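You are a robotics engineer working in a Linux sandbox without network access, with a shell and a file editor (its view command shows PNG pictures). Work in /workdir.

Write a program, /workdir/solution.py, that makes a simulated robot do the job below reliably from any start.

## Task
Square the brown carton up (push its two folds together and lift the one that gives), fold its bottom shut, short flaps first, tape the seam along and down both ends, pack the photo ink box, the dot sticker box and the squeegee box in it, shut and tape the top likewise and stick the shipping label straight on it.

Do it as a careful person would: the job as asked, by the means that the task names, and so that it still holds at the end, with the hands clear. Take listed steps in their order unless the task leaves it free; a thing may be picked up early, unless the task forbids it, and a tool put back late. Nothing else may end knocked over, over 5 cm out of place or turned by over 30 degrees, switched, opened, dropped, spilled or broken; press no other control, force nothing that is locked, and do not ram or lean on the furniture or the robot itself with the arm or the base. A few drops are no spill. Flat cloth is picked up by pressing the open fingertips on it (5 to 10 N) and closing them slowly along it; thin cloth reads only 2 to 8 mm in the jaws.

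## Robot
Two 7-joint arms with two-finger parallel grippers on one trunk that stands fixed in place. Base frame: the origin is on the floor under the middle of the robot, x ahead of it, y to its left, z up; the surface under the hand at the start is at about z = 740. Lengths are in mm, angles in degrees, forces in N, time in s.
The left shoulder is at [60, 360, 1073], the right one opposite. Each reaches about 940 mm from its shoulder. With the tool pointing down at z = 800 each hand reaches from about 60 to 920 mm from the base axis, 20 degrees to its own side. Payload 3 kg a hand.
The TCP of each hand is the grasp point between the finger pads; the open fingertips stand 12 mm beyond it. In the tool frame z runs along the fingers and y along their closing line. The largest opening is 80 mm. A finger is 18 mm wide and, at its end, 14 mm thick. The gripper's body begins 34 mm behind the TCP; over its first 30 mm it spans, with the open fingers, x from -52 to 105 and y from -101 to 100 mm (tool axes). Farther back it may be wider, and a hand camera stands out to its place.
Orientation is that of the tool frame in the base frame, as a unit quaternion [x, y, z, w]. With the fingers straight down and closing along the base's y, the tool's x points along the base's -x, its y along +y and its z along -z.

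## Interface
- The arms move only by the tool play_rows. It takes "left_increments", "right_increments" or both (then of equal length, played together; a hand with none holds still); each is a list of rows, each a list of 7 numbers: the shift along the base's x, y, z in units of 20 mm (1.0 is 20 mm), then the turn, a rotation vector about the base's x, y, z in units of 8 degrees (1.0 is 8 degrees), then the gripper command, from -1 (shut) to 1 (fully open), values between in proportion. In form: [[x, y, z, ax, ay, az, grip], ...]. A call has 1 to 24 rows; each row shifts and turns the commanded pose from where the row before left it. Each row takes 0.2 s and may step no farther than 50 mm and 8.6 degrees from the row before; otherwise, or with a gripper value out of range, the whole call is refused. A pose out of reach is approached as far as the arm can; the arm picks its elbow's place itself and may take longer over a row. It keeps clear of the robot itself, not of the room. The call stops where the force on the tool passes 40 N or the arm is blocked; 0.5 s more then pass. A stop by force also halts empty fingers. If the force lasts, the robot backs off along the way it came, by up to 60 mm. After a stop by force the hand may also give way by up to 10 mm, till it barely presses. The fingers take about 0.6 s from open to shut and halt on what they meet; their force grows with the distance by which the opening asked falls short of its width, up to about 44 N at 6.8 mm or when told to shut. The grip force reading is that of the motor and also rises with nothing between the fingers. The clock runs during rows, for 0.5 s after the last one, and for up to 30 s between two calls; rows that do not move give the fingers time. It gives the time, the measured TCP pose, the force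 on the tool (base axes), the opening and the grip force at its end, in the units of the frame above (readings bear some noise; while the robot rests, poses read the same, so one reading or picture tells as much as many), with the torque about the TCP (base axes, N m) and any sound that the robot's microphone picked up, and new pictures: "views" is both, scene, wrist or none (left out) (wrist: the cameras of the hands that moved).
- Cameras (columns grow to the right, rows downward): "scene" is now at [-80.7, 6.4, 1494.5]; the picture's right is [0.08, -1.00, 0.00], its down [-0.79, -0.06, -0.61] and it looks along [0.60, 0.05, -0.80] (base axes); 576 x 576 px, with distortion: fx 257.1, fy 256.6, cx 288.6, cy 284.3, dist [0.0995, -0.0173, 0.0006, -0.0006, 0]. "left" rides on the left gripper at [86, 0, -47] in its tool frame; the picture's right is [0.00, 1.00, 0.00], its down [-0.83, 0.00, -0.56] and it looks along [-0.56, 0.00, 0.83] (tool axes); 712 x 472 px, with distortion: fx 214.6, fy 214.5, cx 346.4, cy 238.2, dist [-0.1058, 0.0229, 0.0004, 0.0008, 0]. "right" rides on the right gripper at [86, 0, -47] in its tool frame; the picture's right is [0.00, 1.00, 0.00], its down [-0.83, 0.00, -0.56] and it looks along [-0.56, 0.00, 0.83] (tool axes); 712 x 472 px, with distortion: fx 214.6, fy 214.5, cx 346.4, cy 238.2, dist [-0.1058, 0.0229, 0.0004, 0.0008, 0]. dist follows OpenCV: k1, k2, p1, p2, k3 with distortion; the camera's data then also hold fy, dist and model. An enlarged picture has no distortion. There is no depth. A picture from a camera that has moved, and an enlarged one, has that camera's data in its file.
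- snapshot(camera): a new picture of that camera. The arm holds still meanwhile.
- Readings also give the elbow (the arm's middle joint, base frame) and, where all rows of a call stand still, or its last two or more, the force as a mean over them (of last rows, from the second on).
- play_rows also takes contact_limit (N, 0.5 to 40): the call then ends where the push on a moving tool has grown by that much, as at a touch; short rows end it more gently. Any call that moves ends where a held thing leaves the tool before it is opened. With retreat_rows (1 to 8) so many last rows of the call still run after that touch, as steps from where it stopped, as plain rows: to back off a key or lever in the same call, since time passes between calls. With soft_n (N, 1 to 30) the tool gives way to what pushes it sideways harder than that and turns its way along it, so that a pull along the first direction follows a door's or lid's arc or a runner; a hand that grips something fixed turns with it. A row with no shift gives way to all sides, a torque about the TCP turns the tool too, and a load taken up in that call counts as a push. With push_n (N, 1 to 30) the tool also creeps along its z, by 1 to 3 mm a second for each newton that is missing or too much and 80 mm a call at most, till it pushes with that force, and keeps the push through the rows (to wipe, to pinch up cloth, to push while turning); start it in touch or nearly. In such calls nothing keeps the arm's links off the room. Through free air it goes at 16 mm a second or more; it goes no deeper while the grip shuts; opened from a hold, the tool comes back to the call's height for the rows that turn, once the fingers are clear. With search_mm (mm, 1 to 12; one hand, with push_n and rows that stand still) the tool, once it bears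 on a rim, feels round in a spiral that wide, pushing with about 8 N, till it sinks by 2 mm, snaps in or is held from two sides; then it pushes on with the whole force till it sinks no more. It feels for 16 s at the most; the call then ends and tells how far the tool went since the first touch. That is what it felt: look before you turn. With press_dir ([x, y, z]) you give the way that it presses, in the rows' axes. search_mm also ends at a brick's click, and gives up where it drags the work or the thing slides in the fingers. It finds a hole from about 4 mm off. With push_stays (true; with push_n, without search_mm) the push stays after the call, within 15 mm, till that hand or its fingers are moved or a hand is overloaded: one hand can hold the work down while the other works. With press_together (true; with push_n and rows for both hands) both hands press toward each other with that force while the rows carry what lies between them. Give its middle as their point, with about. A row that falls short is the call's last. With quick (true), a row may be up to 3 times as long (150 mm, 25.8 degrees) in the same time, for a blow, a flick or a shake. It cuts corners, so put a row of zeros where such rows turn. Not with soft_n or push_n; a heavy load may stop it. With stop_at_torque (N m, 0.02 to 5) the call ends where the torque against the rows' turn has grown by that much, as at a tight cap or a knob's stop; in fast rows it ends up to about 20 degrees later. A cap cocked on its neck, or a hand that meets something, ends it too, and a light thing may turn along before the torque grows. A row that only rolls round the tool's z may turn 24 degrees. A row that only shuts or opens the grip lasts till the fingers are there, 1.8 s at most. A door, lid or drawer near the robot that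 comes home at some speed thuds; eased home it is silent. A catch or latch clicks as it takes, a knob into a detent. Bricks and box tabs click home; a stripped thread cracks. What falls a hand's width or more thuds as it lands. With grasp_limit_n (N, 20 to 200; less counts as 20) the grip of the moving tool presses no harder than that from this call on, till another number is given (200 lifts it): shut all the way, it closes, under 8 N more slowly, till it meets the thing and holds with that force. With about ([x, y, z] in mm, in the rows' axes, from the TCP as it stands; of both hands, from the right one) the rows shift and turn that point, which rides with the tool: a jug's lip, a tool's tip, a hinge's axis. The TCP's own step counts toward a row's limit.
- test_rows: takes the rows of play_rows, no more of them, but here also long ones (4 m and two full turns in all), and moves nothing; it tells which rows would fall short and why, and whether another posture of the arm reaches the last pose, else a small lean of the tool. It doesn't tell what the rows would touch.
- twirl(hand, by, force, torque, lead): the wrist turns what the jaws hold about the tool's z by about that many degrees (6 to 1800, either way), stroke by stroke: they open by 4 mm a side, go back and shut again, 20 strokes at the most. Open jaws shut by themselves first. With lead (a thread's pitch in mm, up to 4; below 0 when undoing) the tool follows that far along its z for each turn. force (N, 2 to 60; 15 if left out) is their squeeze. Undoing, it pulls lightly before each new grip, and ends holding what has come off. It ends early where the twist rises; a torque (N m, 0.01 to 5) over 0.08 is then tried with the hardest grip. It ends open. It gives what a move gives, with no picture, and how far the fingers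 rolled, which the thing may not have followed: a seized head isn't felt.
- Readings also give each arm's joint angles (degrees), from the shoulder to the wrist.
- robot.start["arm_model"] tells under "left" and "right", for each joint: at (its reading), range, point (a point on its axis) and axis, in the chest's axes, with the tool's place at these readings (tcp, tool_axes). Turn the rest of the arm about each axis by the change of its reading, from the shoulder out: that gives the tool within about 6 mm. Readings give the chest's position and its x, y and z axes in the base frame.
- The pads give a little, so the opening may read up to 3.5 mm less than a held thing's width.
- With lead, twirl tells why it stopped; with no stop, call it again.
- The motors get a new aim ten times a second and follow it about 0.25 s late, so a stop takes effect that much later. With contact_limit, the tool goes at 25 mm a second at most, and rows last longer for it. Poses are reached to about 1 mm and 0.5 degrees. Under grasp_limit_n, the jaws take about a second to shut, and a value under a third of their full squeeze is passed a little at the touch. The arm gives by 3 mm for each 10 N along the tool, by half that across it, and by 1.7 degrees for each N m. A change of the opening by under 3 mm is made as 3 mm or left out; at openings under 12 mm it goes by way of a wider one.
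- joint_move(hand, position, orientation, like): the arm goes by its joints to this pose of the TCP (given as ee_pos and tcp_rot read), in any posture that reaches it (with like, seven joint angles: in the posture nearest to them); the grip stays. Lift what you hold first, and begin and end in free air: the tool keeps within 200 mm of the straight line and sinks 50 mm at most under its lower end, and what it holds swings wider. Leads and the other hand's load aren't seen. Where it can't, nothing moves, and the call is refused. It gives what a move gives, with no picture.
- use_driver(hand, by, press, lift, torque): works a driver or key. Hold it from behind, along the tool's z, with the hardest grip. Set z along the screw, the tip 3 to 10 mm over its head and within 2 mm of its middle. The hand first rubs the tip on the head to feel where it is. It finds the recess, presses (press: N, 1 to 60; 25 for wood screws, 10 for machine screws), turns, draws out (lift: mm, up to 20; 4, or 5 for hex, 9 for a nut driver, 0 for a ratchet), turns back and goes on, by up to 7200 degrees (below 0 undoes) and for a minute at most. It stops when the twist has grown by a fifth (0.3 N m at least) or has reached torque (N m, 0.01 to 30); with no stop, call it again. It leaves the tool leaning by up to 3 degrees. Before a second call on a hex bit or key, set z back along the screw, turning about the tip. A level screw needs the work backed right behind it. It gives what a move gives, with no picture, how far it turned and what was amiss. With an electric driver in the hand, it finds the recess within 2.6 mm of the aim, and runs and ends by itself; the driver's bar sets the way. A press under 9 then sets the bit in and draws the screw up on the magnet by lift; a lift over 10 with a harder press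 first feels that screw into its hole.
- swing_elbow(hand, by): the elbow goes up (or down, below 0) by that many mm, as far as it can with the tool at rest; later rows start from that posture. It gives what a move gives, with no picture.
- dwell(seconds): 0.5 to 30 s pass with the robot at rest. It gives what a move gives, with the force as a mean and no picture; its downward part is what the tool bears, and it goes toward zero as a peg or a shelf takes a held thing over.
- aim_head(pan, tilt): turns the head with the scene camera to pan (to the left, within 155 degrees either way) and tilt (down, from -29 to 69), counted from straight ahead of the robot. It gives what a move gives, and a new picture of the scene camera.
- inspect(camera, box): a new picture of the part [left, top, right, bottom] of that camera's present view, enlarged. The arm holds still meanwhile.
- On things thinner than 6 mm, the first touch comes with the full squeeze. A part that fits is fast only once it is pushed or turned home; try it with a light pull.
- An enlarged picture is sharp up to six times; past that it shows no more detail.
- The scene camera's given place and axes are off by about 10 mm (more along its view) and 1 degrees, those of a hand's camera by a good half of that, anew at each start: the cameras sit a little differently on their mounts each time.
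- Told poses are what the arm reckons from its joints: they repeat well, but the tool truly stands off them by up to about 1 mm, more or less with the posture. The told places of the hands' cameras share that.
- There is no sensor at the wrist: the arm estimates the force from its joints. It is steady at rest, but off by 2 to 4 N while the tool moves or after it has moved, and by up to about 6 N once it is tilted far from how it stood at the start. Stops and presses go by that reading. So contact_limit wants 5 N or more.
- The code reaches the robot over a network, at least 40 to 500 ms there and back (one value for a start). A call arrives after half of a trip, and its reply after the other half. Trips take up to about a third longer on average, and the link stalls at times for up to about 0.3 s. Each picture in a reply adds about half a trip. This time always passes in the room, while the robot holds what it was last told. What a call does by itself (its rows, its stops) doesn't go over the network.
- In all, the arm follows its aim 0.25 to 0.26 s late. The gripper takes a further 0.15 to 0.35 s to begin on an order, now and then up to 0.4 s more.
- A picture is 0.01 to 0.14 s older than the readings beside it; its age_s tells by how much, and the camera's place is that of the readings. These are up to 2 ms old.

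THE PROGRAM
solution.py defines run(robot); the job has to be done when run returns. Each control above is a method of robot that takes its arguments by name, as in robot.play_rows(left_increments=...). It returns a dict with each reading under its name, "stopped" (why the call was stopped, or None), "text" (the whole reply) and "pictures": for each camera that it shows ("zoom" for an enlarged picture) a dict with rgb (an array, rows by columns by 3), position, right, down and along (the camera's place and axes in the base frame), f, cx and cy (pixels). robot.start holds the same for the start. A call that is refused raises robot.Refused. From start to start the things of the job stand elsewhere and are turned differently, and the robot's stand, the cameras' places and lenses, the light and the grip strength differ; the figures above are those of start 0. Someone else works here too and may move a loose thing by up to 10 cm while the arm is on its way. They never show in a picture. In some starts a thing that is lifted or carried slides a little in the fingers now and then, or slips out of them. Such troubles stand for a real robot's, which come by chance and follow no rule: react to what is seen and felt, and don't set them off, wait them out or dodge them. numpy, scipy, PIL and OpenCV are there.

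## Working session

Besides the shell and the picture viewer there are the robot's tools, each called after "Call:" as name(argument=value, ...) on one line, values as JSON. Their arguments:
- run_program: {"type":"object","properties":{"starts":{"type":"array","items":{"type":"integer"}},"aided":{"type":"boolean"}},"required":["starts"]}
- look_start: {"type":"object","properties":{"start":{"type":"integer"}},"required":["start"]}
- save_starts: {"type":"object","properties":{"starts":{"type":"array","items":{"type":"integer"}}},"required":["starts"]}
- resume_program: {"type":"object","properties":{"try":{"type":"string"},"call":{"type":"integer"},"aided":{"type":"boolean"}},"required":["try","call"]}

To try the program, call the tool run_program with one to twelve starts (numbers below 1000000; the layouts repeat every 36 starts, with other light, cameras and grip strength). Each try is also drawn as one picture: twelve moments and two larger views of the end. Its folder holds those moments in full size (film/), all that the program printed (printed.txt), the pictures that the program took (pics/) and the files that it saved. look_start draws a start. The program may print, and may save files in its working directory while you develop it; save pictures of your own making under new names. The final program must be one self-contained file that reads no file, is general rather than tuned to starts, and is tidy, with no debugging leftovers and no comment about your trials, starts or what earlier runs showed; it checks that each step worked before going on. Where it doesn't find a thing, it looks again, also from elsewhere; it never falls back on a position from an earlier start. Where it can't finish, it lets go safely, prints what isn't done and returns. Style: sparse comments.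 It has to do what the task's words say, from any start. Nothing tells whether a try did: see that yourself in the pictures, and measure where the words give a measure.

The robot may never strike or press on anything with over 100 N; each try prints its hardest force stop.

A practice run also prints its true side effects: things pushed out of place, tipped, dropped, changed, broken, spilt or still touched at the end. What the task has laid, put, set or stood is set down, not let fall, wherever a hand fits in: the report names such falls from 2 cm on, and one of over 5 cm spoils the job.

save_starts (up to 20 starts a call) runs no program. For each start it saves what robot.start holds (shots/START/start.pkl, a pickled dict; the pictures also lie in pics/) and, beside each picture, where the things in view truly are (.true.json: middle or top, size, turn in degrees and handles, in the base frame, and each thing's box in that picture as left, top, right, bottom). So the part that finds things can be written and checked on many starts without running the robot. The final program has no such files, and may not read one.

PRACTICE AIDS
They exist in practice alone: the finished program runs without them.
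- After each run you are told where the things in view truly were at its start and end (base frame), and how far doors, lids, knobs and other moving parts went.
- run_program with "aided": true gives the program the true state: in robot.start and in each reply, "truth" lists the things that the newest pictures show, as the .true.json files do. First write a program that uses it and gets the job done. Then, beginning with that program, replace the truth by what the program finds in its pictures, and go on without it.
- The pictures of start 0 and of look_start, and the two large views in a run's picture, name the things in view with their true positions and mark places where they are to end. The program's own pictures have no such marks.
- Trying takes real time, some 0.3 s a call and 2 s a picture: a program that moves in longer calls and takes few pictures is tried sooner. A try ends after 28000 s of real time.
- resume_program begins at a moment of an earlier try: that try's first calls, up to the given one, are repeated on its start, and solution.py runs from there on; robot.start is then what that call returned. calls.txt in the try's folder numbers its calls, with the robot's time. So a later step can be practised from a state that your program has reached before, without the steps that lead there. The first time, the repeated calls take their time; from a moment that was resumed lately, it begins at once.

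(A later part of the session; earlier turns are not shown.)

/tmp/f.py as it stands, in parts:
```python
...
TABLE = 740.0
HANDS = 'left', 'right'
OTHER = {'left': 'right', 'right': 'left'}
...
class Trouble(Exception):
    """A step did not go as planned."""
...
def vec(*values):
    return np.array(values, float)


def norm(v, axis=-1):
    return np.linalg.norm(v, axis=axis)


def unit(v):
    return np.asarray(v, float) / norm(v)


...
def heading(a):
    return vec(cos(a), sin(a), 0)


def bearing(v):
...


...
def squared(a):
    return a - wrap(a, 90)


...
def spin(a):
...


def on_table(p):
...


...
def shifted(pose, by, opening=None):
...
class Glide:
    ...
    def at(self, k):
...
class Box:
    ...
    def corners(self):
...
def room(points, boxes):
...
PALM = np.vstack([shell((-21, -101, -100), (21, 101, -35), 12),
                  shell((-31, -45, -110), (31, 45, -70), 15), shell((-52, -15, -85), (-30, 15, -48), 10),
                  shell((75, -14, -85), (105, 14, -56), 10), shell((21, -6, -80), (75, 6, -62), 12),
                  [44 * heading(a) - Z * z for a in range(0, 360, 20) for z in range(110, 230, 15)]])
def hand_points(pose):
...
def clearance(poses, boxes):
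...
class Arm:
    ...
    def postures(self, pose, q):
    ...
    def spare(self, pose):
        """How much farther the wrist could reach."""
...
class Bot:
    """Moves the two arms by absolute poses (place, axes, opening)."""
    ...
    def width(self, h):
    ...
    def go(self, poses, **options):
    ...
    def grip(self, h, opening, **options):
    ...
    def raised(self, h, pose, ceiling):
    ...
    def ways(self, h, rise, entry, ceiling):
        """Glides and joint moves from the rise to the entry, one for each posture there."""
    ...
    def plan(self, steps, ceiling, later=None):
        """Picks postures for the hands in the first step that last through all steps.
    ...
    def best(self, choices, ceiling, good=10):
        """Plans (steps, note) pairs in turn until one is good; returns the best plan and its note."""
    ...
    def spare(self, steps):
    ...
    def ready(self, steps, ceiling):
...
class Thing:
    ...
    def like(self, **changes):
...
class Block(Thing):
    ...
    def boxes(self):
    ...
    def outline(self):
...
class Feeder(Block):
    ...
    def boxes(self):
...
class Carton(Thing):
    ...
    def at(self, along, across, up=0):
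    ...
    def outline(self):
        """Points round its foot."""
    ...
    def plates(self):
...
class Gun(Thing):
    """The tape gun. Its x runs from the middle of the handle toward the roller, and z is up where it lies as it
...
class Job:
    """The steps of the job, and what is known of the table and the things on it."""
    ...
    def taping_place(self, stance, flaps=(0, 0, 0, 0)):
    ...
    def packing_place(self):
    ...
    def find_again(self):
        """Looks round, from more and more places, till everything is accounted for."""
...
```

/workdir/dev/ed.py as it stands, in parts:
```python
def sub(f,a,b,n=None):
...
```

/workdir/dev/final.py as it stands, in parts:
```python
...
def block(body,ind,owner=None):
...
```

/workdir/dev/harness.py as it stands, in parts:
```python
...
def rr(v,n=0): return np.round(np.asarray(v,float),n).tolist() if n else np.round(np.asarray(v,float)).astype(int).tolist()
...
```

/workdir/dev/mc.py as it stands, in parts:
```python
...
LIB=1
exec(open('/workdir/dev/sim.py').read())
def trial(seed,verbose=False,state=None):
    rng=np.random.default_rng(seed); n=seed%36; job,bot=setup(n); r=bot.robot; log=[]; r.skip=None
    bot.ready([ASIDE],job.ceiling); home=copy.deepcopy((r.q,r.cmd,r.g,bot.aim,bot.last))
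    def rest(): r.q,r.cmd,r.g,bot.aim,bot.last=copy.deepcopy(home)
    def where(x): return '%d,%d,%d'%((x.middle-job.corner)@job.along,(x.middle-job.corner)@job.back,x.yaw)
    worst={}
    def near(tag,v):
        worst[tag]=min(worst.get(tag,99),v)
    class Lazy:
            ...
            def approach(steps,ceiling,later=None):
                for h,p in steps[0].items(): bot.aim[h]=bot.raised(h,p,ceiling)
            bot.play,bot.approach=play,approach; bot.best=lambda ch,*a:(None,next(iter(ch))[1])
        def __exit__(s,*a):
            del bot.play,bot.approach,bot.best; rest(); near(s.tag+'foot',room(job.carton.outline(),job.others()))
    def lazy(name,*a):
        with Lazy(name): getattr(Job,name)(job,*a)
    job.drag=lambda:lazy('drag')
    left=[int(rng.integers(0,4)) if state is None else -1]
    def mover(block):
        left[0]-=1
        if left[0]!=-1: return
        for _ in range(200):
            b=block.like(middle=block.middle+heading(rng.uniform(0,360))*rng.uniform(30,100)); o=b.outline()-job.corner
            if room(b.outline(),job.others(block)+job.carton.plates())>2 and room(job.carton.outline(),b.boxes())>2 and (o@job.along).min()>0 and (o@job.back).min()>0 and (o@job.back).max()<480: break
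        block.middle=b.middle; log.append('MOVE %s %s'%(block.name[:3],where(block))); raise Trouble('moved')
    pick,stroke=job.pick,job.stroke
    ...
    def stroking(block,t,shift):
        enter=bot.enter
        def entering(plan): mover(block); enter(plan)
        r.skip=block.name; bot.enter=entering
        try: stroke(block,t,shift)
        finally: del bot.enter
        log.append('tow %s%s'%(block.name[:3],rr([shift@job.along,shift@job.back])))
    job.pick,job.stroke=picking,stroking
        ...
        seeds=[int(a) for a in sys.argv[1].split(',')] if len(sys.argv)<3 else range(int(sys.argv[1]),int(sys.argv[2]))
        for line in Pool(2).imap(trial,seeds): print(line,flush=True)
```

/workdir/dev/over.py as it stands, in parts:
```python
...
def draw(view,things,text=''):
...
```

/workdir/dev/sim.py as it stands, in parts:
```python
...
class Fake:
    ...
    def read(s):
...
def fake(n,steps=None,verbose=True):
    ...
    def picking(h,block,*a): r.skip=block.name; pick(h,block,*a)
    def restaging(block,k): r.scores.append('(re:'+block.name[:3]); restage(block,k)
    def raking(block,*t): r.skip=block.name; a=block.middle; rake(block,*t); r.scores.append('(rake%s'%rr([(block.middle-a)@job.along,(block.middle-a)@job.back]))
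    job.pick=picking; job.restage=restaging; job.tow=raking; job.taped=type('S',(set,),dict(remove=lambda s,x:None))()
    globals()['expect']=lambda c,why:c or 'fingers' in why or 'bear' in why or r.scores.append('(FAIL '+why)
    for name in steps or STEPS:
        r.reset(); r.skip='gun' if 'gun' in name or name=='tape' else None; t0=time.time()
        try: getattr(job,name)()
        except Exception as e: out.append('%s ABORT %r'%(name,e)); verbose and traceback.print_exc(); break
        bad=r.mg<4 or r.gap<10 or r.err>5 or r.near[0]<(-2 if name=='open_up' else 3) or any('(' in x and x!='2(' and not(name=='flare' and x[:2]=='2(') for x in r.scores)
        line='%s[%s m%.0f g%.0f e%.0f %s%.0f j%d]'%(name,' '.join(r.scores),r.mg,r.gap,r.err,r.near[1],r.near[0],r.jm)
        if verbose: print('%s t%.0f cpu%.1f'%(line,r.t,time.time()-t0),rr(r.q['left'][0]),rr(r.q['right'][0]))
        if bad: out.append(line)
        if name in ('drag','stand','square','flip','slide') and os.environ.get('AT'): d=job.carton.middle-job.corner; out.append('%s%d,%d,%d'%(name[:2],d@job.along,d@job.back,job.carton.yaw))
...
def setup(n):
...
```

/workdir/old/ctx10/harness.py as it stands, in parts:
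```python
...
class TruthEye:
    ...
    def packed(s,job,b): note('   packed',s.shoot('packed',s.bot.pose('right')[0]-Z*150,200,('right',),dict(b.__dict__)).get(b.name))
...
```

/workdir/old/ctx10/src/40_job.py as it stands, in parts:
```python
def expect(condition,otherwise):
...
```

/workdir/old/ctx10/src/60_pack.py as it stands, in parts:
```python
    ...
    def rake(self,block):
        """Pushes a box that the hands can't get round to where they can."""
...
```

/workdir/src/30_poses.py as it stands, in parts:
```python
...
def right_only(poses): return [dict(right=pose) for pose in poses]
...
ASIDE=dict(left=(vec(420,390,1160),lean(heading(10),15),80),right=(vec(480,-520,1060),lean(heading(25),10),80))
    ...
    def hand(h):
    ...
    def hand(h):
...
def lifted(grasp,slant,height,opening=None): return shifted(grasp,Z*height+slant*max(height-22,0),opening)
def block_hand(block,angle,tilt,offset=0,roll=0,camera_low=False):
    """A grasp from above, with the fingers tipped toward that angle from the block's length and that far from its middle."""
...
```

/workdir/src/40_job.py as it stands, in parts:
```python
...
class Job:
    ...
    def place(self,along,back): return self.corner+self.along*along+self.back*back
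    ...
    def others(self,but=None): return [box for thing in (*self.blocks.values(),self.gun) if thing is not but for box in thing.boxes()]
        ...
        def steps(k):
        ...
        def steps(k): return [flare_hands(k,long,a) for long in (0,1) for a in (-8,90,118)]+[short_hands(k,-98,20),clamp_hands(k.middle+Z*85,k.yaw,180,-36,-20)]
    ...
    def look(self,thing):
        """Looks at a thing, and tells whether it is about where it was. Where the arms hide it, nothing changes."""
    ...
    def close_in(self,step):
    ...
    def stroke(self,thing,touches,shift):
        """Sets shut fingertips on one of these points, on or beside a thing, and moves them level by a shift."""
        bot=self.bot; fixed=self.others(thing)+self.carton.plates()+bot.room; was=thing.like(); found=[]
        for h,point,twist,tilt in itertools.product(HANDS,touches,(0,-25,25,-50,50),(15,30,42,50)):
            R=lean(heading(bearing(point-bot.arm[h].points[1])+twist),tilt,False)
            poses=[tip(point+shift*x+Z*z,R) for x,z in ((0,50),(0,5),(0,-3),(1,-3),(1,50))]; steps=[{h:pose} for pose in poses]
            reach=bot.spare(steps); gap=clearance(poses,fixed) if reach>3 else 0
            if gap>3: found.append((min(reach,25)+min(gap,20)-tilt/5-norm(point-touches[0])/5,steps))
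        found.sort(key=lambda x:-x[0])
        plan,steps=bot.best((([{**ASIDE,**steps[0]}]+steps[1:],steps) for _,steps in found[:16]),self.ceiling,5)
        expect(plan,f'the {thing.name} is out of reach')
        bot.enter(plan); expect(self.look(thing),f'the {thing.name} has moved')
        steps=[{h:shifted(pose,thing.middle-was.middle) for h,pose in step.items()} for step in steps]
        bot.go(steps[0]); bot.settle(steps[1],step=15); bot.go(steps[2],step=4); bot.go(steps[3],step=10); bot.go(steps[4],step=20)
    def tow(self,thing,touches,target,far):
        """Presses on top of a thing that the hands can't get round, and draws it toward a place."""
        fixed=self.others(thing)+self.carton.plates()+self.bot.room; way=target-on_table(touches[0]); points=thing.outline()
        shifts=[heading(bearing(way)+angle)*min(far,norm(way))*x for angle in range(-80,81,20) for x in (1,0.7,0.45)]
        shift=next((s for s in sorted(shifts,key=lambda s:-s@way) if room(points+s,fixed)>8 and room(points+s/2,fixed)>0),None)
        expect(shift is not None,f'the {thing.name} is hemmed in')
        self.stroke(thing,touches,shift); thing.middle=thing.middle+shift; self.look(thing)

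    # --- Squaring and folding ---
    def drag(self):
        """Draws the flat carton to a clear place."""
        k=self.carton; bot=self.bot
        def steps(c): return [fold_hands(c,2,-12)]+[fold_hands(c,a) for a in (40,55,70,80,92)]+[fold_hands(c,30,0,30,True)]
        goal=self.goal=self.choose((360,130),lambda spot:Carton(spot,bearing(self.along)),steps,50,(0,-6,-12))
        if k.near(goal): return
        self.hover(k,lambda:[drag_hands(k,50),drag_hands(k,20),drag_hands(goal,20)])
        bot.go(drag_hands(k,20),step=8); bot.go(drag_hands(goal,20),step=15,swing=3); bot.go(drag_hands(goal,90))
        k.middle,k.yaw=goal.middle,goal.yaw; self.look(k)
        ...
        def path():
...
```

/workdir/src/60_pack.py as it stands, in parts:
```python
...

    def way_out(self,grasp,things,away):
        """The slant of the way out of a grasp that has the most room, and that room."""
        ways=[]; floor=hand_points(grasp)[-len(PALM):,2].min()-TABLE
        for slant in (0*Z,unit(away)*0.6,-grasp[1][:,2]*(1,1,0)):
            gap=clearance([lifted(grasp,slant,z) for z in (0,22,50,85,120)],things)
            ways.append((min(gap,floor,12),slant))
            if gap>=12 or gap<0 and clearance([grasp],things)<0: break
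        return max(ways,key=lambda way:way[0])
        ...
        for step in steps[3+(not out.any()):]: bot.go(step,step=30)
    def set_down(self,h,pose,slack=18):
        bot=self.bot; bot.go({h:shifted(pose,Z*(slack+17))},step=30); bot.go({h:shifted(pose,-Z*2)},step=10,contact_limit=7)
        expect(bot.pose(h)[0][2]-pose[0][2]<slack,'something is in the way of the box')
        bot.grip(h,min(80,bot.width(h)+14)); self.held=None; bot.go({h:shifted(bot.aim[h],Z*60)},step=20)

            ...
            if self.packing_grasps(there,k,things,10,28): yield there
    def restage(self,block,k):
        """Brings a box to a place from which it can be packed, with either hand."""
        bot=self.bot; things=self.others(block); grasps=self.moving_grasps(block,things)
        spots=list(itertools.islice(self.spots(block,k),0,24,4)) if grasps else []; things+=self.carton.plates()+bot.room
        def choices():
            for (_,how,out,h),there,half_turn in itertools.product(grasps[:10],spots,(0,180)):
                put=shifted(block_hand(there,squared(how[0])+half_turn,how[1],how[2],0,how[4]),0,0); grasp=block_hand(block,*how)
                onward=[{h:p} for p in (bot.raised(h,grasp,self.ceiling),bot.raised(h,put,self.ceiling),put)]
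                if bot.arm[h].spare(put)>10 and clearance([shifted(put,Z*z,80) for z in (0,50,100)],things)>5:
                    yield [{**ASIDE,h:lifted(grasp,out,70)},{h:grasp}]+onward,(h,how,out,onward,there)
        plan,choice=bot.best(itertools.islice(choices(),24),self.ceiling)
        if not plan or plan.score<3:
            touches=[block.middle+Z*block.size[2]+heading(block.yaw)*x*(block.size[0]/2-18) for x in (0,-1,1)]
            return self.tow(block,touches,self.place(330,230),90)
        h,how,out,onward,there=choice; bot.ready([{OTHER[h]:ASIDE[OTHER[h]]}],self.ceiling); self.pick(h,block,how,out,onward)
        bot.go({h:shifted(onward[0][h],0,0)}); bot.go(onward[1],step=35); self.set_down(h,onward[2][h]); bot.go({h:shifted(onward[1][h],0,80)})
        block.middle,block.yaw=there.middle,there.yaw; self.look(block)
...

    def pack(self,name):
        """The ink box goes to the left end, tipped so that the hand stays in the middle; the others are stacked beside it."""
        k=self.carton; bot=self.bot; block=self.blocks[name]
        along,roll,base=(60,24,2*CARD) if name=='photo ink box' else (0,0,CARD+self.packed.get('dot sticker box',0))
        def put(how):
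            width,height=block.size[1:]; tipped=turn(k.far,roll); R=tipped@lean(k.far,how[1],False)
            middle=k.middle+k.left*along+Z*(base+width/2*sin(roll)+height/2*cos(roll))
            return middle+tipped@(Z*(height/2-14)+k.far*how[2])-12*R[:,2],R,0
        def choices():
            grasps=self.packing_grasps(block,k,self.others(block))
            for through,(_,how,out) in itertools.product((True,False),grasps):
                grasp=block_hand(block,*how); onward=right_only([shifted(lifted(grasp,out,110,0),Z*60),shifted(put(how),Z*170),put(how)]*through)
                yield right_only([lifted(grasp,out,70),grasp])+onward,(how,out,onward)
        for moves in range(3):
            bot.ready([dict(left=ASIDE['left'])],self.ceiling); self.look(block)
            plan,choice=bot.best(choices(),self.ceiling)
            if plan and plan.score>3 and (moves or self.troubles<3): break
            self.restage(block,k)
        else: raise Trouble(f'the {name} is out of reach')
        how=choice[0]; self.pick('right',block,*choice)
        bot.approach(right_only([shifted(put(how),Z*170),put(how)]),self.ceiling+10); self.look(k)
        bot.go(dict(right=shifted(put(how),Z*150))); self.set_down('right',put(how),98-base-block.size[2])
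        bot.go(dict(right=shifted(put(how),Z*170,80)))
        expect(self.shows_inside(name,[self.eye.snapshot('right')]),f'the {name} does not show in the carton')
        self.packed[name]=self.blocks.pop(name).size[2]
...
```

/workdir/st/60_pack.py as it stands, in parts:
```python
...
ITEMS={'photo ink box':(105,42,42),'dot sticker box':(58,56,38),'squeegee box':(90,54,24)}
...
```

```bash
cd /workdir; export OMP_NUM_THREADS=1 OPENBLAS_NUM_THREADS=1; sed -i 's/int(rng.integers(0,4)) if state is None/int(rng.integers(0,3)) if state is None/' dev/mc.py; timeout 575 python3 dev/mc.py 0 72 > /tmp/mc0.txt; wc -l /tmp/mc0.txt; grep -v "ok  " /tmp/mc0.txt | cut -c1-260
```

```text
45 /tmp/mc0.txt
0 L0 ok {'open_upfoot': -1} 12s | pick r pho; pick r dot; MOVE squ 312,396,-53; !moved; pick r squ
1 L1 ok {'open_upfoot': 2} 28s | pick r squ; MOVE pho 154,98,-134; !moved; pick l pho; pick r pho; pick r dot; pick r squ
2 L2 ok {'open_upfoot': -1} 13s | pick r pho; pick r dot; MOVE squ 327,368,-72; !moved; pick r squ
3 L3 ok {'open_upfoot': 2} 40s | pick l squ; pick l pho; MOVE pho 140,184,44; !moved; pick l pho; pick r pho; pick r dot; pick r squ
4 L4 ok {'open_upfoot': -1} 15s | tow squ[6, -90]; pick r pho; MOVE dot 39,197,25; !moved; pick r dot; pick r squ
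5 L5 ok {'open_upfoot': -1} 32s | tow squ[1, -90]; pick l squ; MOVE pho 135,111,55; !moved; pick l pho; pick r pho; pick r dot; pick r squ
7 L7 ok {'open_upfoot': -1} 17s | pick r pho; pick r dot; MOVE squ 456,423,-94; !moved; pick r squ; pick r squ
8 L8 ok {'open_upfoot': 2} 19s | pick r pho; pick r dot; MOVE squ 363,418,166; !moved; pick l squ; pick r squ
9 L9 ok {'open_up': -1} 39s | tow squ[71, -55]; MOVE dot 167,219,93; !moved; pick l dot; pick l pho; pick r pho; pick r dot; pick r squ
10 L10 ok {'open_upfoot': 2} 16s | pick l squ; pick r pho; MOVE dot 77,310,-148; !moved; pick r dot; pick r squ
11 L11 ok {'open_upfoot': 2} 13s | MOVE pho 159,77,101; !moved; pick r pho; pick r dot; pick r squ
12 L12 ok {'dragfoot': 3, 'open_upfoot': -10} 33s | pick r squ; MOVE pho 179,127,68; !moved; pick l pho; pick r pho; pick r dot; pick r squ
13 L13 ok {'open_upfoot': 2} 29s | pick l squ; pick l dot; MOVE pho 175,109,-25; !moved; pick l pho; pick r pho; pick r dot; pick r squ
14 L14 ok {'open_upfoot': 2} 17s | MOVE squ 347,435,-61; !moved; tow squ[-8, -90]; pick r pho; pick r dot; pick r squ
15 L15 ok {'open_upfoot': 2} 12s | pick r pho; pick r dot; MOVE squ 436,391,4; !moved; pick r squ
16 L16 ok {'open_upfoot': 2} 11s | pick r pho; MOVE dot 90,162,106; !moved; pick r dot; pick r squ
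17 L17 ok {'open_upfoot': -1} 25s | tow dot[78, 46]; pick l dot; MOVE pho 96,187,94; !moved; tow pho[58, -69]; pick r pho; pick r dot; pick r squ
18 L18 FAIL {'open_upfoot': -1} 79s | pick r pho; pick r dot; MOVE squ 447,337,-115; !moved; pick r squ; !no posture fits the move; pick r squ; !no posture fits the move; pick r squ; !no posture fits the move; pick r squ; !no posture fits the move
19 L19 FAIL {'open_upfoot': -1} 27s | pick l squ; MOVE pho 169,223,33; !moved; !the photo ink box is out of reach; !the photo ink box is out of reach; !the photo ink box is out of reach; !the photo ink box is out of reach
21 L21 ok {'open_upfoot': -1} 28s | MOVE squ 257,341,-37; !moved; pick l pho; pick r pho; pick r dot; pick r squ
22 L22 FAIL {'open_upfoot': 2} 20s | pick l pho; pick r pho; MOVE dot 109,247,-55; !moved; !the dot sticker box is out of reach; !the dot sticker box is out of reach; !the dot sticker box is out of reach; !the dot sticker box is out of reach
23 L23 ok {'open_up': -2, 'open_upfoot': -1} 23s | MOVE squ 405,372,-89; !moved; pick r squ; pick r pho; pick r dot; pick r squ
25 L25 ok {'open_upfoot': 2} 27s | pick r squ; MOVE pho 140,148,-175; !moved; pick l pho; pick r pho; pick r dot; pick r squ
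26 L26 ok {'open_upfoot': -1} 17s | pick r squ; pick r pho; MOVE dot 66,241,-112; !moved; pick r dot; pick r squ
27 L27 ok {'open_upfoot': 0} 10s | MOVE pho 78,175,118; !moved; pick r pho; pick r dot; pick r squ
28 L28 ok {'open_upfoot': -1} 25s | pick r squ; MOVE pho 189,95,-53; !moved; pick l pho; pick r pho; pick r dot; pick r squ
29 L29 ok {'open_upfoot': 2} 28s | pick r squ; pick l dot; MOVE pho 99,142,-93; !moved; pick r pho; pick r dot; pick r squ
30 L30 ok {'open_upfoot': 2} 26s | MOVE squ 308,395,123; !moved; pick l pho; pick r pho; pick r dot; pick r squ
31 L31 ok {'open_upfoot': -1} 12s | pick r squ; MOVE pho 120,169,-116; !moved; pick r pho; pick r dot; pick r squ
32 L32 ok {'open_upfoot': 0} 19s | tow dot[89, 10]; pick l dot; MOVE pho 93,108,-57; !moved; pick r pho; pick r dot; pick r squ
33 L33 ok {'open_upfoot': 2} 21s | pick l dot; pick r pho; MOVE dot 97,132,8; !moved; pick r dot; pick r squ
34 L34 ok {'open_upfoot': -1} 26s | MOVE pho 126,139,-148; !moved; pick l pho; pick r pho; pick r dot; pick r squ
35 L35 ok {'open_upfoot': -1} 14s | MOVE pho 125,102,-90; !moved; pick r pho; pick r dot; pick r squ
36 L0 ok {'open_upfoot': -1} 14s | pick r pho; MOVE dot 69,222,152; !moved; pick r dot; pick r squ
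37 L1 ok {'open_upfoot': 2} 22s | MOVE squ 312,383,94; !moved; pick r pho; pick r dot; pick r squ
38 L2 ok {'open_upfoot': -1} 16s | MOVE pho 65,81,-78; !moved; pick r pho; pick r dot; pick r squ
39 L3 ok {'open_upfoot': 2} 44s | pick l squ; pick l pho; MOVE pho 129,186,44; !moved; pick l pho; pick r pho; pick r dot; pick r squ
40 L4 ok {'open_upfoot': -1} 17s | tow squ[6, -90]; MOVE pho 106,170,-38; !moved; pick r pho; pick r dot; pick r squ
41 L5 ok {'open_upfoot': -1} 29s | tow squ[1, -90]; MOVE squ 359,318,-47; !moved; pick r squ; pick r pho; pick r dot; pick r squ
43 L7 ok {'open_upfoot': -1} 18s | pick r pho; MOVE dot 101,263,-111; !moved; pick l dot; pick r dot; pick r squ
44 L8 ok {'open_upfoot': 2} 22s | pick r pho; pick r dot; MOVE squ 280,423,166; !moved; pick l squ; pick r squ
```

```bash
cd /workdir; export OMP_NUM_THREADS=1 OPENBLAS_NUM_THREADS=1; cat >> dev/mc.py <<'E'
E
python3 - <<'E'
s=open('/workdir/dev/mc.py').read()
s=s.replace("""    bad={k""","""    if verbose: draw(job,seed); globals().update(J=job)
    bad={k""").replace("if v<3}","if v<3 and k!='open_upfoot'}").replace("def trial(","""def draw(job,tag):
    im=np.full((620,900,3),255,np.uint8)
    def px(P): d=np.atleast_2d(P)-job.corner; return np.int32(np.c_[60+d@job.along,540-d@job.back])
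    cv2.rectangle(im,(60,55),(899,540),(200,200,200),1)
    for name,things,c in [('k',job.carton.plates(),(40,90,150)),('gun',job.gun.boxes(),(0,0,255))]+[(b.name,b.boxes(),(150,80,0)) for b in job.blocks.values()]:
        for b in things: cv2.polylines(im,[cv2.convexHull(px(b.corners()))],True,c,1)
        cv2.putText(im,name[:3],tuple(px(things[0].middle)[0].tolist()),0,0.5,c,1)
    for k,c in ((job.packing_place(),(0,200,0)),(job.taping_place('upright'),(200,0,200))): cv2.polylines(im,[cv2.convexHull(px(k.outline()))],True,c,1)
    cv2.putText(im,str(tag),(5,20),0,0.7,(0,0,0),2); cv2.imwrite('/workdir/pics/mc%s.png'%tag,im)
def trial(""").replace("Pool(2).imap(trial,seeds)","Pool(2).imap(functools.partial(trial,verbose=len(sys.argv)<3),seeds)")
open('/workdir/dev/mc.py','w').write(s)
E
python3 dev/mc.py 18,19,22 | cut -c1-200; python3 dev/mont.py 3 640 pics/mc18.png pics/mc19.png pics/mc22.png
```

```text
18 L18 FAIL  85s | pick r pho; pick r dot; MOVE squ 447,337,-115; !moved; pick r squ; !no posture fits the move; pick r squ; !no posture fits the move; pick r squ; !no posture fits the move; pick r sq
19 L19 FAIL  29s | pick l squ; MOVE pho 169,223,33; !moved; !the photo ink box is out of reach; !the photo ink box is out of reach; !the photo ink box is out of reach; !the photo ink box is out of rea
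22 L22 FAIL  24s | pick l pho; pick r pho; MOVE dot 109,247,-55; !moved; !the dot sticker box is out of reach; !the dot sticker box is out of reach; !the dot sticker box is out of reach; !the dot stic
(1920, 440) 3
```

View /workdir/pics/m.png

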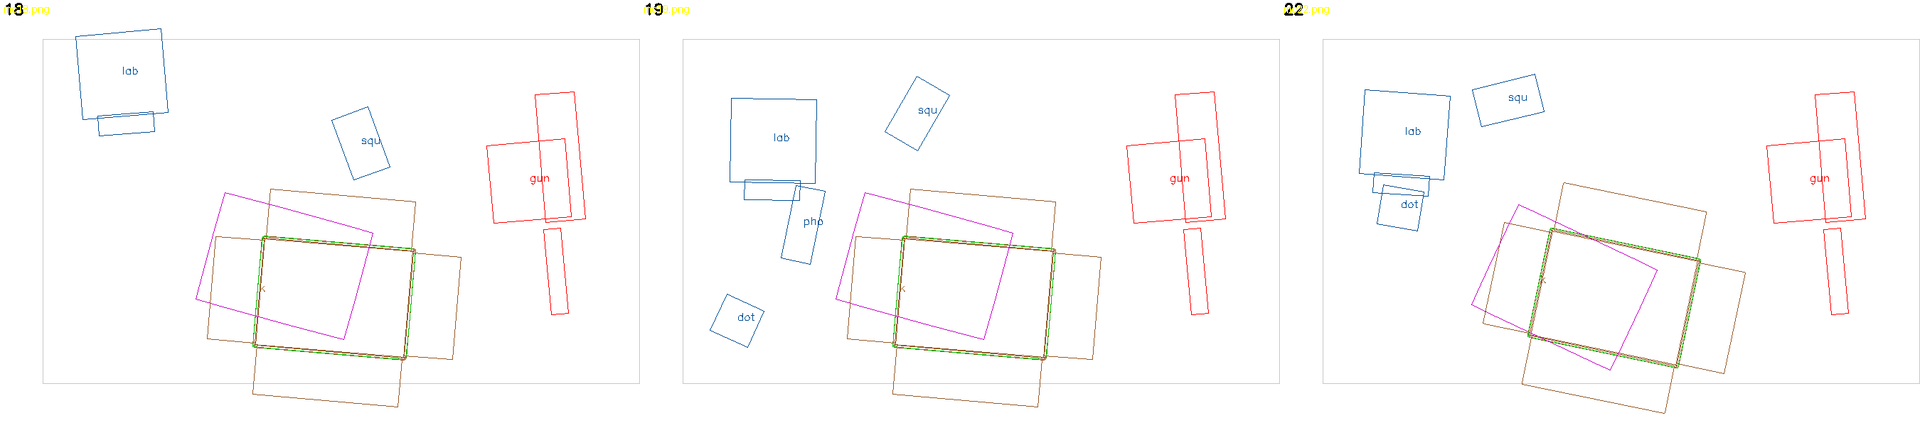

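```bash
cd /workdir; export OMP_NUM_THREADS=1 OPENBLAS_NUM_THREADS=1; cat > /tmp/t.py <<'E'
import sys; sys.argv=['x']
__name__='m'
exec(open('/workdir/dev/mc.py').read())
enter0=Bot.enter
def enter(s,plan):
    sys.stdout.write('  plan %s %s %s\n'%(plan and round(plan.score),plan and [(h[0],bool(w.glide),round(w.score),rr(w.postures[-1])) for h,w in plan.ways.items() if h in plan.entry],[q.name+':%d'%q.lineno for q in traceback.extract_stack()][-5:-1])); enter0(s,plan)
Bot.enter=enter
pick0=Job.pick
def pick(s,h,block,how,out,onward):
    sys.stdout.write('pick %s %s %s %s %d\n'%(h,block.name,how,out,len(onward))); pick0(s,h,block,how,out,onward)
Job.pick=pick
print(trial(18))
E
python3 /tmp/t.py 2>&1 | tail -42 | cut -c1-200; cat src/55_fallen.py
```

```text
  plan 20 [('l', True, 22, [-1, -46, -3, 150, -4, 61, 9]), ('r', True, 22, [0, -21, -22, 143, -1, 50, -46])] ['<module>:12', 'trial:15', 'ready:342', 'approach:341']
  plan 20 [('l', True, 23, [-1, -46, -3, 150, -4, 61, 9])] ['fill:1363', 'pack:1286', 'ready:342', 'approach:341']
pick right photo ink box (180, 14, 5, 0, False) [0. 0. 0.] 3
  plan 19 [('r', False, 19, [-21, 18, 74, 131, -38, 56, -44])] ['picking:47', 'pick:10', 'pick:1228', 'approach:341']
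  plan 20 [('r', True, 22, [-62, 65, 86, 123, -48, 54, -170])] ['work:1409', 'fill:1363', 'pack:1292', 'approach:341']
  plan 20 [('l', True, 23, [-1, -46, -3, 150, -4, 61, 9])] ['fill:1363', 'pack:1286', 'ready:342', 'approach:341']
pick right dot sticker box (0, 14, 5, 0, False) [0. 0. 0.] 3
  plan 20 [('r', True, 20, [11, 36, 45, 96, -26, 74, 8])] ['picking:47', 'pick:10', 'pick:1228', 'approach:341']
  plan 20 [('r', True, 20, [-59, 42, 78, 125, -54, 44, -170])] ['work:1409', 'fill:1363', 'pack:1292', 'approach:341']
  plan 20 [('l', True, 23, [-1, -46, -3, 150, -4, 61, 9])] ['fill:1363', 'pack:1286', 'ready:342', 'approach:341']
  plan 20 [('l', True, 23, [-1, -46, -3, 150, -4, 61, 9])] ['fill:1363', 'pack:1286', 'ready:342', 'approach:341']
  plan 20 [('l', True, 23, [-1, -46, -3, 150, -4, 61, 9])] ['pack:1289', 'restage:1261', 'ready:342', 'approach:341']
pick right squeegee box (180, 15, 20, 0, True) [0.5 0.3 0. ] 3
  plan 20 [('r', True, 25, [0, -21, -22, 143, -1, 50, -46])] ['picking:47', 'pick:10', 'pick:1228', 'approach:340']
  plan -50 [('r', True, -50, [22, 54, -1, 58, 13, 58, -50])] ['picking:47', 'pick:10', 'pick:1228', 'approach:341']
  plan 20 [('l', True, 23, [-1, -46, -3, 150, -4, 61, 9])] ['fill:1363', 'pack:1286', 'ready:342', 'approach:341']
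  plan 20 [('l', True, 23, [-1, -46, -3, 150, -4, 61, 9])] ['pack:1289', 'restage:1261', 'ready:342', 'approach:341']
pick right squeegee box (180, 15, 20, 0, True) [0.5 0.3 0. ] 3
  plan 20 [('r', True, 25, [0, -21, -22, 143, -1, 50, -46])] ['picking:47', 'pick:10', 'pick:1228', 'approach:340']
  plan -50 [('r', True, -50, [22, 54, -1, 58, 13, 58, -50])] ['picking:47', 'pick:10', 'pick:1228', 'approach:341']
  plan 20 [('l', True, 23, [-1, -46, -3, 150, -4, 61, 9])] ['fill:1363', 'pack:1286', 'ready:342', 'approach:341']
  plan 20 [('l', True, 23, [-1, -46, -3, 150, -4, 61, 9])] ['pack:1289', 'restage:1261', 'ready:342', 'approach:341']
pick right squeegee box (180, 15, 20, 0, True) [0.5 0.3 0. ] 3
  plan 20 [('r', True, 25, [0, -21, -22, 143, -1, 50, -46])] ['picking:47', 'pick:10', 'pick:1228', 'approach:340']
  plan -50 [('r', True, -50, [22, 54, -1, 58, 13, 58, -50])] ['picking:47', 'pick:10', 'pick:1228', 'approach:341']
  plan 20 [('l', True, 23, [-1, -46, -3, 150, -4, 61, 9])] ['fill:1363', 'pack:1286', 'ready:342', 'approach:341']
  plan 20 [('l', True, 23, [-1, -46, -3, 150, -4, 61, 9])] ['pack:1289', 'restage:1261', 'ready:342', 'approach:341']
pick right squeegee box (180, 15, 20, 0, True) [0.5 0.3 0. ] 3
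  plan 20 [('r', True, 25, [0, -21, -22, 143, -1, 50, -46])] ['picking:47', 'pick:10', 'pick:1228', 'approach:340']
  plan -50 [('r', True, -50, [22, 54, -1, 58, 13, 58, -50])] ['picking:47', 'pick:10', 'pick:1228', 'approach:341']
18 L18 FAIL  106s | pick r pho; pick r dot; MOVE squ 447,337,-115; !moved; pick r squ; !no posture fits the move; pick r squ; !no posture fits the move; pick r squ; !no posture fits the move; pick r s

    # --- A fallen gun ---
    def laying_place(self):
        """Where a hanging gun can be laid, as near to its usual place as may be."""
        things=self.others(self.gun)+self.carton.plates(); rest=self.gun_rest
        def value(gun):
            outline=gun.outline()
            lacks=self.bot.spare(right_only(lay_gun_poses(gun,False)))-15,room(outline,things)-30,770-((outline-self.corner)@self.along).max()
            return np.minimum(lacks,0).sum()-norm(gun.middle-rest.middle)/20-abs(gun.yaw-rest.yaw)/4
        return max((Gun(self.place(along,back),rest.yaw+angle) for along in range(560,741,30) for back in range(-45,121,15) for angle in (0,20,40)),key=value)
    def lay_gun(self):
        """Lifts a fallen gun by its end, so lightly that it swings down between the jaws, and lays it on its proper side. False if no hand gets there."""
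        gun=self.gun; bot=self.bot; things=self.others(gun)+self.carton.plates(); goal=self.laying_place()
        def path(side,swing,roll):
            R=gun.pose()[1]@turn(heading(0),roll)@lean(heading(0),swing,side); grasp=gun.at(Gun.END)+Z*5,R,44
            return [shifted(grasp,-70*R[:,2]),grasp,bot.raised('right',(grasp[0],frame(-Z,np.cross(Z,R[:,1])),0),TABLE+370)]
        hows=[(side,swing+180*(gun.tilt[2,2]<0),roll) for roll in (0,15,-15) for swing in (0,15,-15,30,-30,42,-42) for side in (False,True)]
        hows=[how for how in hows if bot.spare(right_only(path(*how)))>6 and clearance(path(*how)[:2],things)>4]
        plan,how=bot.best(((right_only(path(*how)),how) for how in hows),self.ceiling)
        if not plan or plan.score<2: return False
        self.hover(gun,lambda:right_only(path(*how))); steps=right_only(path(*how))
        self.close_in(steps[1]); bot.go(dict(right=shifted(bot.aim['right'],0,0)),hold=5,grasp_limit_n=20)
        expect(18<bot.width('right')<28,'the handle is not in the fingers')
        bot.go(steps[2],step=20); steps=right_only(lay_gun_poses(goal,how[0])); bot.ready(steps,TABLE+360)
        for step in steps[1:-1]: bot.go(step,step=25)
        bot.go(steps[-1],step=8,contact_limit=8); bot.grip('right',44,grasp_limit_n=200); bot.go(dict(right=shifted(bot.aim['right'],Z*100)))
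        self.gun=goal; self.look(goal)
        return True
    def topple_gun(self):
        """Tips a gun that stands on the edge of its roll onto its side, toward the back of the table."""
        gun=self.gun; way=gun.pose()[1][:,2]*(1,1,0); way*=np.sign(way@self.back)
        self.stroke(gun,[gun.at(Gun.ROLLER)-way*58-Z*3],way*85); self.find_again()
    def restore_gun(self):
        """Brings a gun that has slipped out of the fingers back to its usual place."""
        for tries in range(6):
            gun,rest=self.gun,self.gun_rest; up=gun.tilt[2,2]
            if up>0.99 and abs(wrap(gun.yaw-rest.yaw))<55 and self.gun_holds(gun,rest):
                self.gun=Gun(gun.middle,gun.yaw)
                if not gun.near(rest,40,15): self.move_gun(rest)
                return
            if abs(up)<0.5: self.topple_gun()
            elif not self.lay_gun():
                target=self.place(580-20*tries,max(55,85-15*tries))
                self.tow(gun,[gun.at(Gun.ROLL)+Z*29-self.along*x for x in (0,22,42)],target,180)
        raise Trouble('the tape gun cannot be laid right')
```

```bash
cd /workdir; cat dev/ed.py; python3 - <<'E'
import sys; sys.path.insert(0,'/workdir/dev')
from ed import *
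sub('40','''        """Sets shut fingertips on one of these points, on or beside a thing, and moves them level by a shift."""''','''        """Sets shut fingertips on one of these points, on or beside a thing, and moves them level by a shift. False if no hand gets there."""''')
sub('40','(0,-25,25,-50,50),(15,30,42,50)','(0,-25,25,-50,50,-80,80),(15,30,42,50)')
sub('40','-tilt/5-norm(point-touches[0])/5,steps))','-tilt/5-abs(twist)/20-norm(point-touches[0])/5,steps))')
sub('40',"""        expect(plan,f'the {thing.name} is out of reach')
""","""        if not plan or plan.score<0: return False
""")
sub('40',"""bot.go(steps[3],step=10); bot.go(steps[4],step=20)
""","""bot.go(steps[3],step=10); bot.go(steps[4],step=20)
        return True
    def free_shifts(self,thing,way,far,spread):
        \"\"\"Shifts that bring a thing against nothing else, those that get it farthest along a way first.\"\"\"
        fixed=self.others(thing)+self.carton.plates()+self.bot.room; points=thing.outline()
        shifts=[heading(bearing(way)+angle)*far*x for angle in range(-spread,spread+1,20) for x in (1,0.7,0.45)]
        return [s for s in sorted(shifts,key=lambda s:-s@way) if room(points+s,fixed)>8 and room(points+s/2,fixed)>0]
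""")
s=open('/workdir/src/40_job.py').read(); a=s.index('    def tow('); b=s.index('\n    # --- Squaring')
s=s[:a]+'''    def tow(self,thing,touches,shifts):
        """Presses on top of a thing that the hands can't get round, and draws it by the first of these shifts that a hand can make."""
        for shift in shifts:
            if self.stroke(thing,touches,shift):
                thing.middle=thing.middle+shift; self.look(thing)
                return True
        return False
'''+s[b:]; open('/workdir/src/40_job.py','w').write(s)
sub('55',"self.stroke(gun,[gun.at(Gun.ROLLER)-way*58-Z*3],way*85); self.find_again()","expect(self.stroke(gun,[gun.at(Gun.ROLLER)-way*58-Z*3],way*85),'the tape gun is out of reach'); self.find_again()")
sub('55',"""                target=self.place(580-20*tries,max(55,85-15*tries))
                self.tow(gun,[gun.at(Gun.ROLL)+Z*29-self.along*x for x in (0,22,42)],target,180)""","""                way=self.place(580-20*tries,max(55,85-15*tries))-on_table(gun.at(Gun.ROLL))
                touches=[gun.at(Gun.ROLL)+Z*29-self.along*x for x in (0,22,42)]
                expect(self.tow(gun,touches,self.free_shifts(gun,way,min(norm(way),180),80)),'the tape gun is out of reach')""")
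s=open('/workdir/src/60_pack.py').read(); a=s.index('    def way_out('); b=s.index('    def set_down(')
s=s[:a]+'''    def way_out(self,h,grasp,things,away):
        """The slant of the way out of a grasp that has the most room, and that room."""
        ways=[]; floor=hand_points(grasp)[-len(PALM):,2].min()-TABLE
        for slant in (0*Z,unit(away)*0.6,-grasp[1][:,2]*(1,1,0)):
            gap=clearance([lifted(grasp,slant,z) for z in (0,22,50,85,120)],things)
            ways.append((min(gap,floor,self.bot.arm[h].spare(lifted(grasp,slant,110)),12),slant))
            if ways[-1][0]>=12 or gap<0 and clearance([grasp],things)<0: break
        return max(ways,key=lambda way:way[0])
    def grasps(self,hands,block,hows,k,things,room=4,spare=10):
        """(hand, how, way out) for those ways of taking a box that fit, given as (turn, tilt, offset, roll, camera low). After a mishap another comes first."""
        found=[]; things=things+k.plates()+self.bot.room
        for h,how in itertools.product(hands,hows):
            grasp=block_hand(block,*how); reach=self.bot.arm[h].spare(grasp)
            if reach>spare:
                gap,out=self.way_out(h,grasp,things,block.middle-k.middle)
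                if gap>room: found.append((gap+min(reach,25)/2-how[1]/20-abs(how[2])/10-abs(how[3])/3,(h,how,out)))
        found=[grasp for _,grasp in sorted(found,key=lambda x:-x[0])]; tried=max(self.troubles-1,0)%max(len(found),1)
        return found[tried:]+found[:tried]
    def packing_grasps(self,block,k,things,*margins):
        turns=range(0,360,90 if block.size[0]<65 else 180)
        return self.grasps(['right'],block,[(a,tilt,offset,0,False) for a in turns for tilt,offset in ((14,5),(22,12))],k,things,*margins)
    def moving_grasps(self,block,things,rolls=(0,-10,10)):
        turns,offsets=((0,180),(0,-20,20)) if block.size[0]>65 else ((0,90,180,270),(0,))
        return self.grasps(HANDS,block,list(itertools.product(turns,(0,15,30,42),offsets,rolls,(False,True))),self.carton,things)
    def pick(self,h,block,how,out,onward):
        bot=self.bot; moved=f'the {block.name} has moved'
        bot.approach(pick_steps(h,block,how,out)+onward,self.ceiling); expect(self.look(block),moved)
        bot.go(pick_steps(h,block,how,out)[0]); expect(self.look(block),moved); steps=pick_steps(h,block,how,out)
        bot.go(steps[1]); self.close_in(steps[2]); bot.grip(h,0)
        expect(abs(bot.width(h)-block.size[1 if squared(how[0])%180==0 else 0])<6,f'the {block.name} is not in the fingers')
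        self.held=h,shifted(steps[2][h],0,0)
        for step in steps[3+(not out.any()):]: bot.go(step,step=30)
'''+s[b:]
a=s.index('    def restage('); b=s.index('    def pack(')
s=s[:a]+'''    def draw_out(self,block,k):
        """Draws a box toward the middle of the table, best to where a hand gets round it."""
        things=self.others(block)
        def on_top(shift): return min((block.outline()+shift-self.corner)@way for way in (self.along,self.back)).min()>0
        def frees(shift):
            there=block.like(middle=block.middle+shift)
            return self.packing_grasps(there,k,things,6,16) or self.moving_grasps(there,things,(0,))
        way=self.place(330,230)-block.middle; shifts=list(filter(on_top,self.free_shifts(block,way,90,160)))
        touches=[block.middle+spin(block.yaw)@(block.size*(x/2,y/2,1)-(18*x,18*y,0)) for x,y in ((0,0),(-1,0),(1,0),(0,-1),(0,1))]
        return self.tow(block,touches,filter(frees,shifts)) or self.tow(block,touches,[s for s in shifts if s@way>0])
    def restage(self,block,k):
        """Brings a box to or toward a place from which it can be packed, with either hand. False if there is no way."""
        bot=self.bot; things=self.others(block); grasps=self.moving_grasps(block,things)
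        spots=list(itertools.islice(self.spots(block,k),0,24,4)) if grasps else []; things+=self.carton.plates()+bot.room
        def choices():
            for (h,how,out),there,half_turn in itertools.product(grasps[:10],spots,(0,180)):
                put=shifted(block_hand(there,squared(how[0])+half_turn,how[1],how[2],0,how[4]),0,0); steps=pick_steps(h,block,how,out)
                onward=[{h:p} for p in (bot.raised(h,steps[-1][h],self.ceiling),bot.raised(h,put,self.ceiling),put)]
                if bot.arm[h].spare(put)>10 and clearance([shifted(put,Z*z,80) for z in (0,50,100)],things)>5:
                    yield [{**ASIDE,**steps[0]}]+steps[1:]+onward,(h,how,out,onward,there)
        plan,choice=bot.best(itertools.islice(choices(),24),self.ceiling)
        if not plan or plan.score<3: return self.draw_out(block,k)
        h,how,out,onward,there=choice; bot.ready([{OTHER[h]:ASIDE[OTHER[h]]}],self.ceiling); self.pick(h,block,how,out,onward)
        bot.go(onward[0]); bot.go(onward[1],step=35); self.set_down(h,onward[2][h]); bot.go({h:shifted(onward[1][h],0,80)})
        block.middle,block.yaw=there.middle,there.yaw; self.look(block)
        return True
    def tidy(self):
        """While the carton is still flat, moves those boxes that could not be packed from where they lie. What is hemmed in waits till it is packed."""
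        for _ in range(7):
            k=self.packing_place().like(flaps=vec(*[-62]*4))
            awkward=(b for b in map(self.blocks.get,reversed(ITEMS)) if not self.packing_grasps(b,k,self.others(b),6,16))
            if not any(self.restage(block,k) for block in awkward): return

'''+s[b:]
s=s.replace("""                grasp=block_hand(block,*how); onward=right_only([shifted(lifted(grasp,out,110,0),Z*60),shifted(put(how),Z*170),put(how)]*through)
                yield right_only([lifted(grasp,out,70),grasp])+onward,(how,out,onward)""","""                steps=pick_steps('right',block,how,out); onward=right_only([shifted(steps[-1]['right'],Z*60),shifted(put(how),Z*170),put(how)]*through)
                yield steps+onward,(how,out,onward)""")
s=s.replace("""            self.restage(block,k)
        else: raise Trouble(f'the {name} is out of reach')""","""            expect(self.restage(block,k),f'the {name} is hemmed in')
        else: raise Trouble(f'the {name} is out of reach')""")
s=s.replace("def on_top(shift): return min((block.outline()+shift-self.corner)@way for way in (self.along,self.back)).min()>0","def on_top(shift): return ((block.outline()+shift-self.corner)@np.c_[self.along,self.back]).min()>0")
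open('/workdir/src/60_pack.py','w').write(s)
open('/workdir/src/30_poses.py','a').write('''
def pick_steps(h,block,how,out):
    grasp=block_hand(block,*how)
    return [{h:pose} for pose in (lifted(grasp,out,70),lifted(grasp,out,26),grasp,lifted(grasp,out,22,0),lifted(grasp,out,110,0))]
''')
s=open('/workdir/dev/mc.py').read()
s=s.replace("try: stroke(block,t,shift)","try: ok=stroke(block,t,shift)").replace("        log.append('tow %s%s'%(block.name[:3],rr([shift@job.along,shift@job.back])))","        ok and log.append('tow %s%s'%(block.name[:3],rr([shift@job.along,shift@job.back]))); return ok")
open('/workdir/dev/mc.py','w').write(s)
s=open('/workdir/dev/sim.py').read()
s=s.replace("r.scores.append('(re:'+block.name[:3]); restage(block,k)","r.scores.append('(re:'+block.name[:3]); return restage(block,k)").replace("a=block.middle; rake(block,*t); r.scores.append('(rake%s'%rr([(block.middle-a)@job.along,(block.middle-a)@job.back]))","a=block.middle; ok=rake(block,*t); r.scores.append('(rake%s'%rr([(block.middle-a)@job.along,(block.middle-a)@job.back])); return ok")
open('/workdir/dev/sim.py','w').write(s)
E
tail -8 src/30_poses.py; export OMP_NUM_THREADS=1 OPENBLAS_NUM_THREADS=1; python3 dev/mc.py 297 & python3 dev/mc.py 18,19,22 | cut -c1-300; wait
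```

```text
def sub(f,a,b,n=None):
    import glob
    f=glob.glob('/workdir/src/%s*'%f)[0] if f[0].isdigit() else '/workdir/'+f
    s=open(f).read(); assert a in s,(f,a); open(f,'w').write(s.replace(a,b))
def between(f,a,b,new):
    import glob
    f=glob.glob('/workdir/src/%s*'%f)[0] if f[0].isdigit() else '/workdir/'+f
    s=open(f).read(); i=s.index(a); j=s.index(b,i+1) if b else len(s); open(f,'w').write(s[:i]+new+s[j:])
    """A grasp from above, with the fingers tipped toward that angle from the block's length and that far from its middle."""
    toward=heading(block.yaw+angle); R=turn(toward,roll)@lean(toward,tilt,camera_low)
    depth=min(14+27*abs(sin(roll)),block.size[2]-3-9*sin(tilt)-50*abs(sin(roll)))
    return block.middle+Z*(block.base+block.size[2]-depth)+heading(block.yaw+squared(angle))*offset-12*R[:,2],R,80

def pick_steps(h,block,how,out):
    grasp=block_hand(block,*how)
    return [{h:pose} for pose in (lifted(grasp,out,70),lifted(grasp,out,26),grasp,lifted(grasp,out,22,0),lifted(grasp,out,110,0))]
18 L18 ok  56s | pick r pho; pick r dot; MOVE squ 447,337,-115; !moved; pick r squ; pick r squ
19 L19 ok  92s | pick l squ; MOVE pho 169,223,33; !moved; tow pho[-30, -27]; pick r pho; pick r pho; pick r dot; pick r squ
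22 L22 ok  40s | pick l pho; pick r pho; MOVE dot 109,247,-55; !moved; pick l dot; pick r dot; pick r squ
9 L9 FAIL {'dragfoot': 2, 'open_up': -16} 329s | tow pho[-27, -30]; tow pho[11, 39]; tow pho[-4, -40]; tow pho[10, 39]; tow pho[-17, -37]; tow pho[11, 39]; tow pho[-4, -40]; tow pho[29, -29]; !the photo ink box is hemmed in; !the photo ink box is hemmed in; !the photo ink box is hemmed in; !the photo ink box is hemmed in; !the photo ink box is hemmed in
```

```bash
cd /workdir; export OMP_NUM_THREADS=1 OPENBLAS_NUM_THREADS=1; cat > /tmp/t.py <<'E'
import sys; sys.argv=['x']
__name__='m'
exec(open('/workdir/dev/mc.py').read())
job,bot=setup(9); bot.ready([ASIDE],job.ceiling)
for name,v in {'carton':(614,-156,-51),'photo ink box':(587,23,-91),'dot sticker box':(449,13,-79),'squeegee box':(790,-7,50)}.items():
    x=job.carton if name=='carton' else job.blocks[name]; x.middle,x.yaw=on_table(vec(*v)),v[2]
draw(job,'a'); b=job.blocks['photo ink box']
k=job.packing_place().like(flaps=vec(*[-62]*4))
for stage in (0,1):
    if stage: job.carton=k; draw(job,'b')
    t=time.time(); print('moving',len(job.moving_grasps(b,job.others(b))),time.time()-t,'packing',job.packing_grasps(b,k,job.others(b)))
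    t=time.time(); print('spots',[rr([(s.middle-job.corner)@job.along,(s.middle-job.corner)@job.back,s.yaw]) for s in job.spots(b,k)],time.time()-t)
E
python3 /tmp/t.py; python3 dev/mont.py 2 800 pics/mca.png pics/mcb.png
```

```text
moving 102 5.389906644821167 packing []
spots [] 2.179743766784668
moving 0 3.423102617263794 packing []
spots [[530, 220, 9]] 3.7345852851867676
(1600, 551) 2
```

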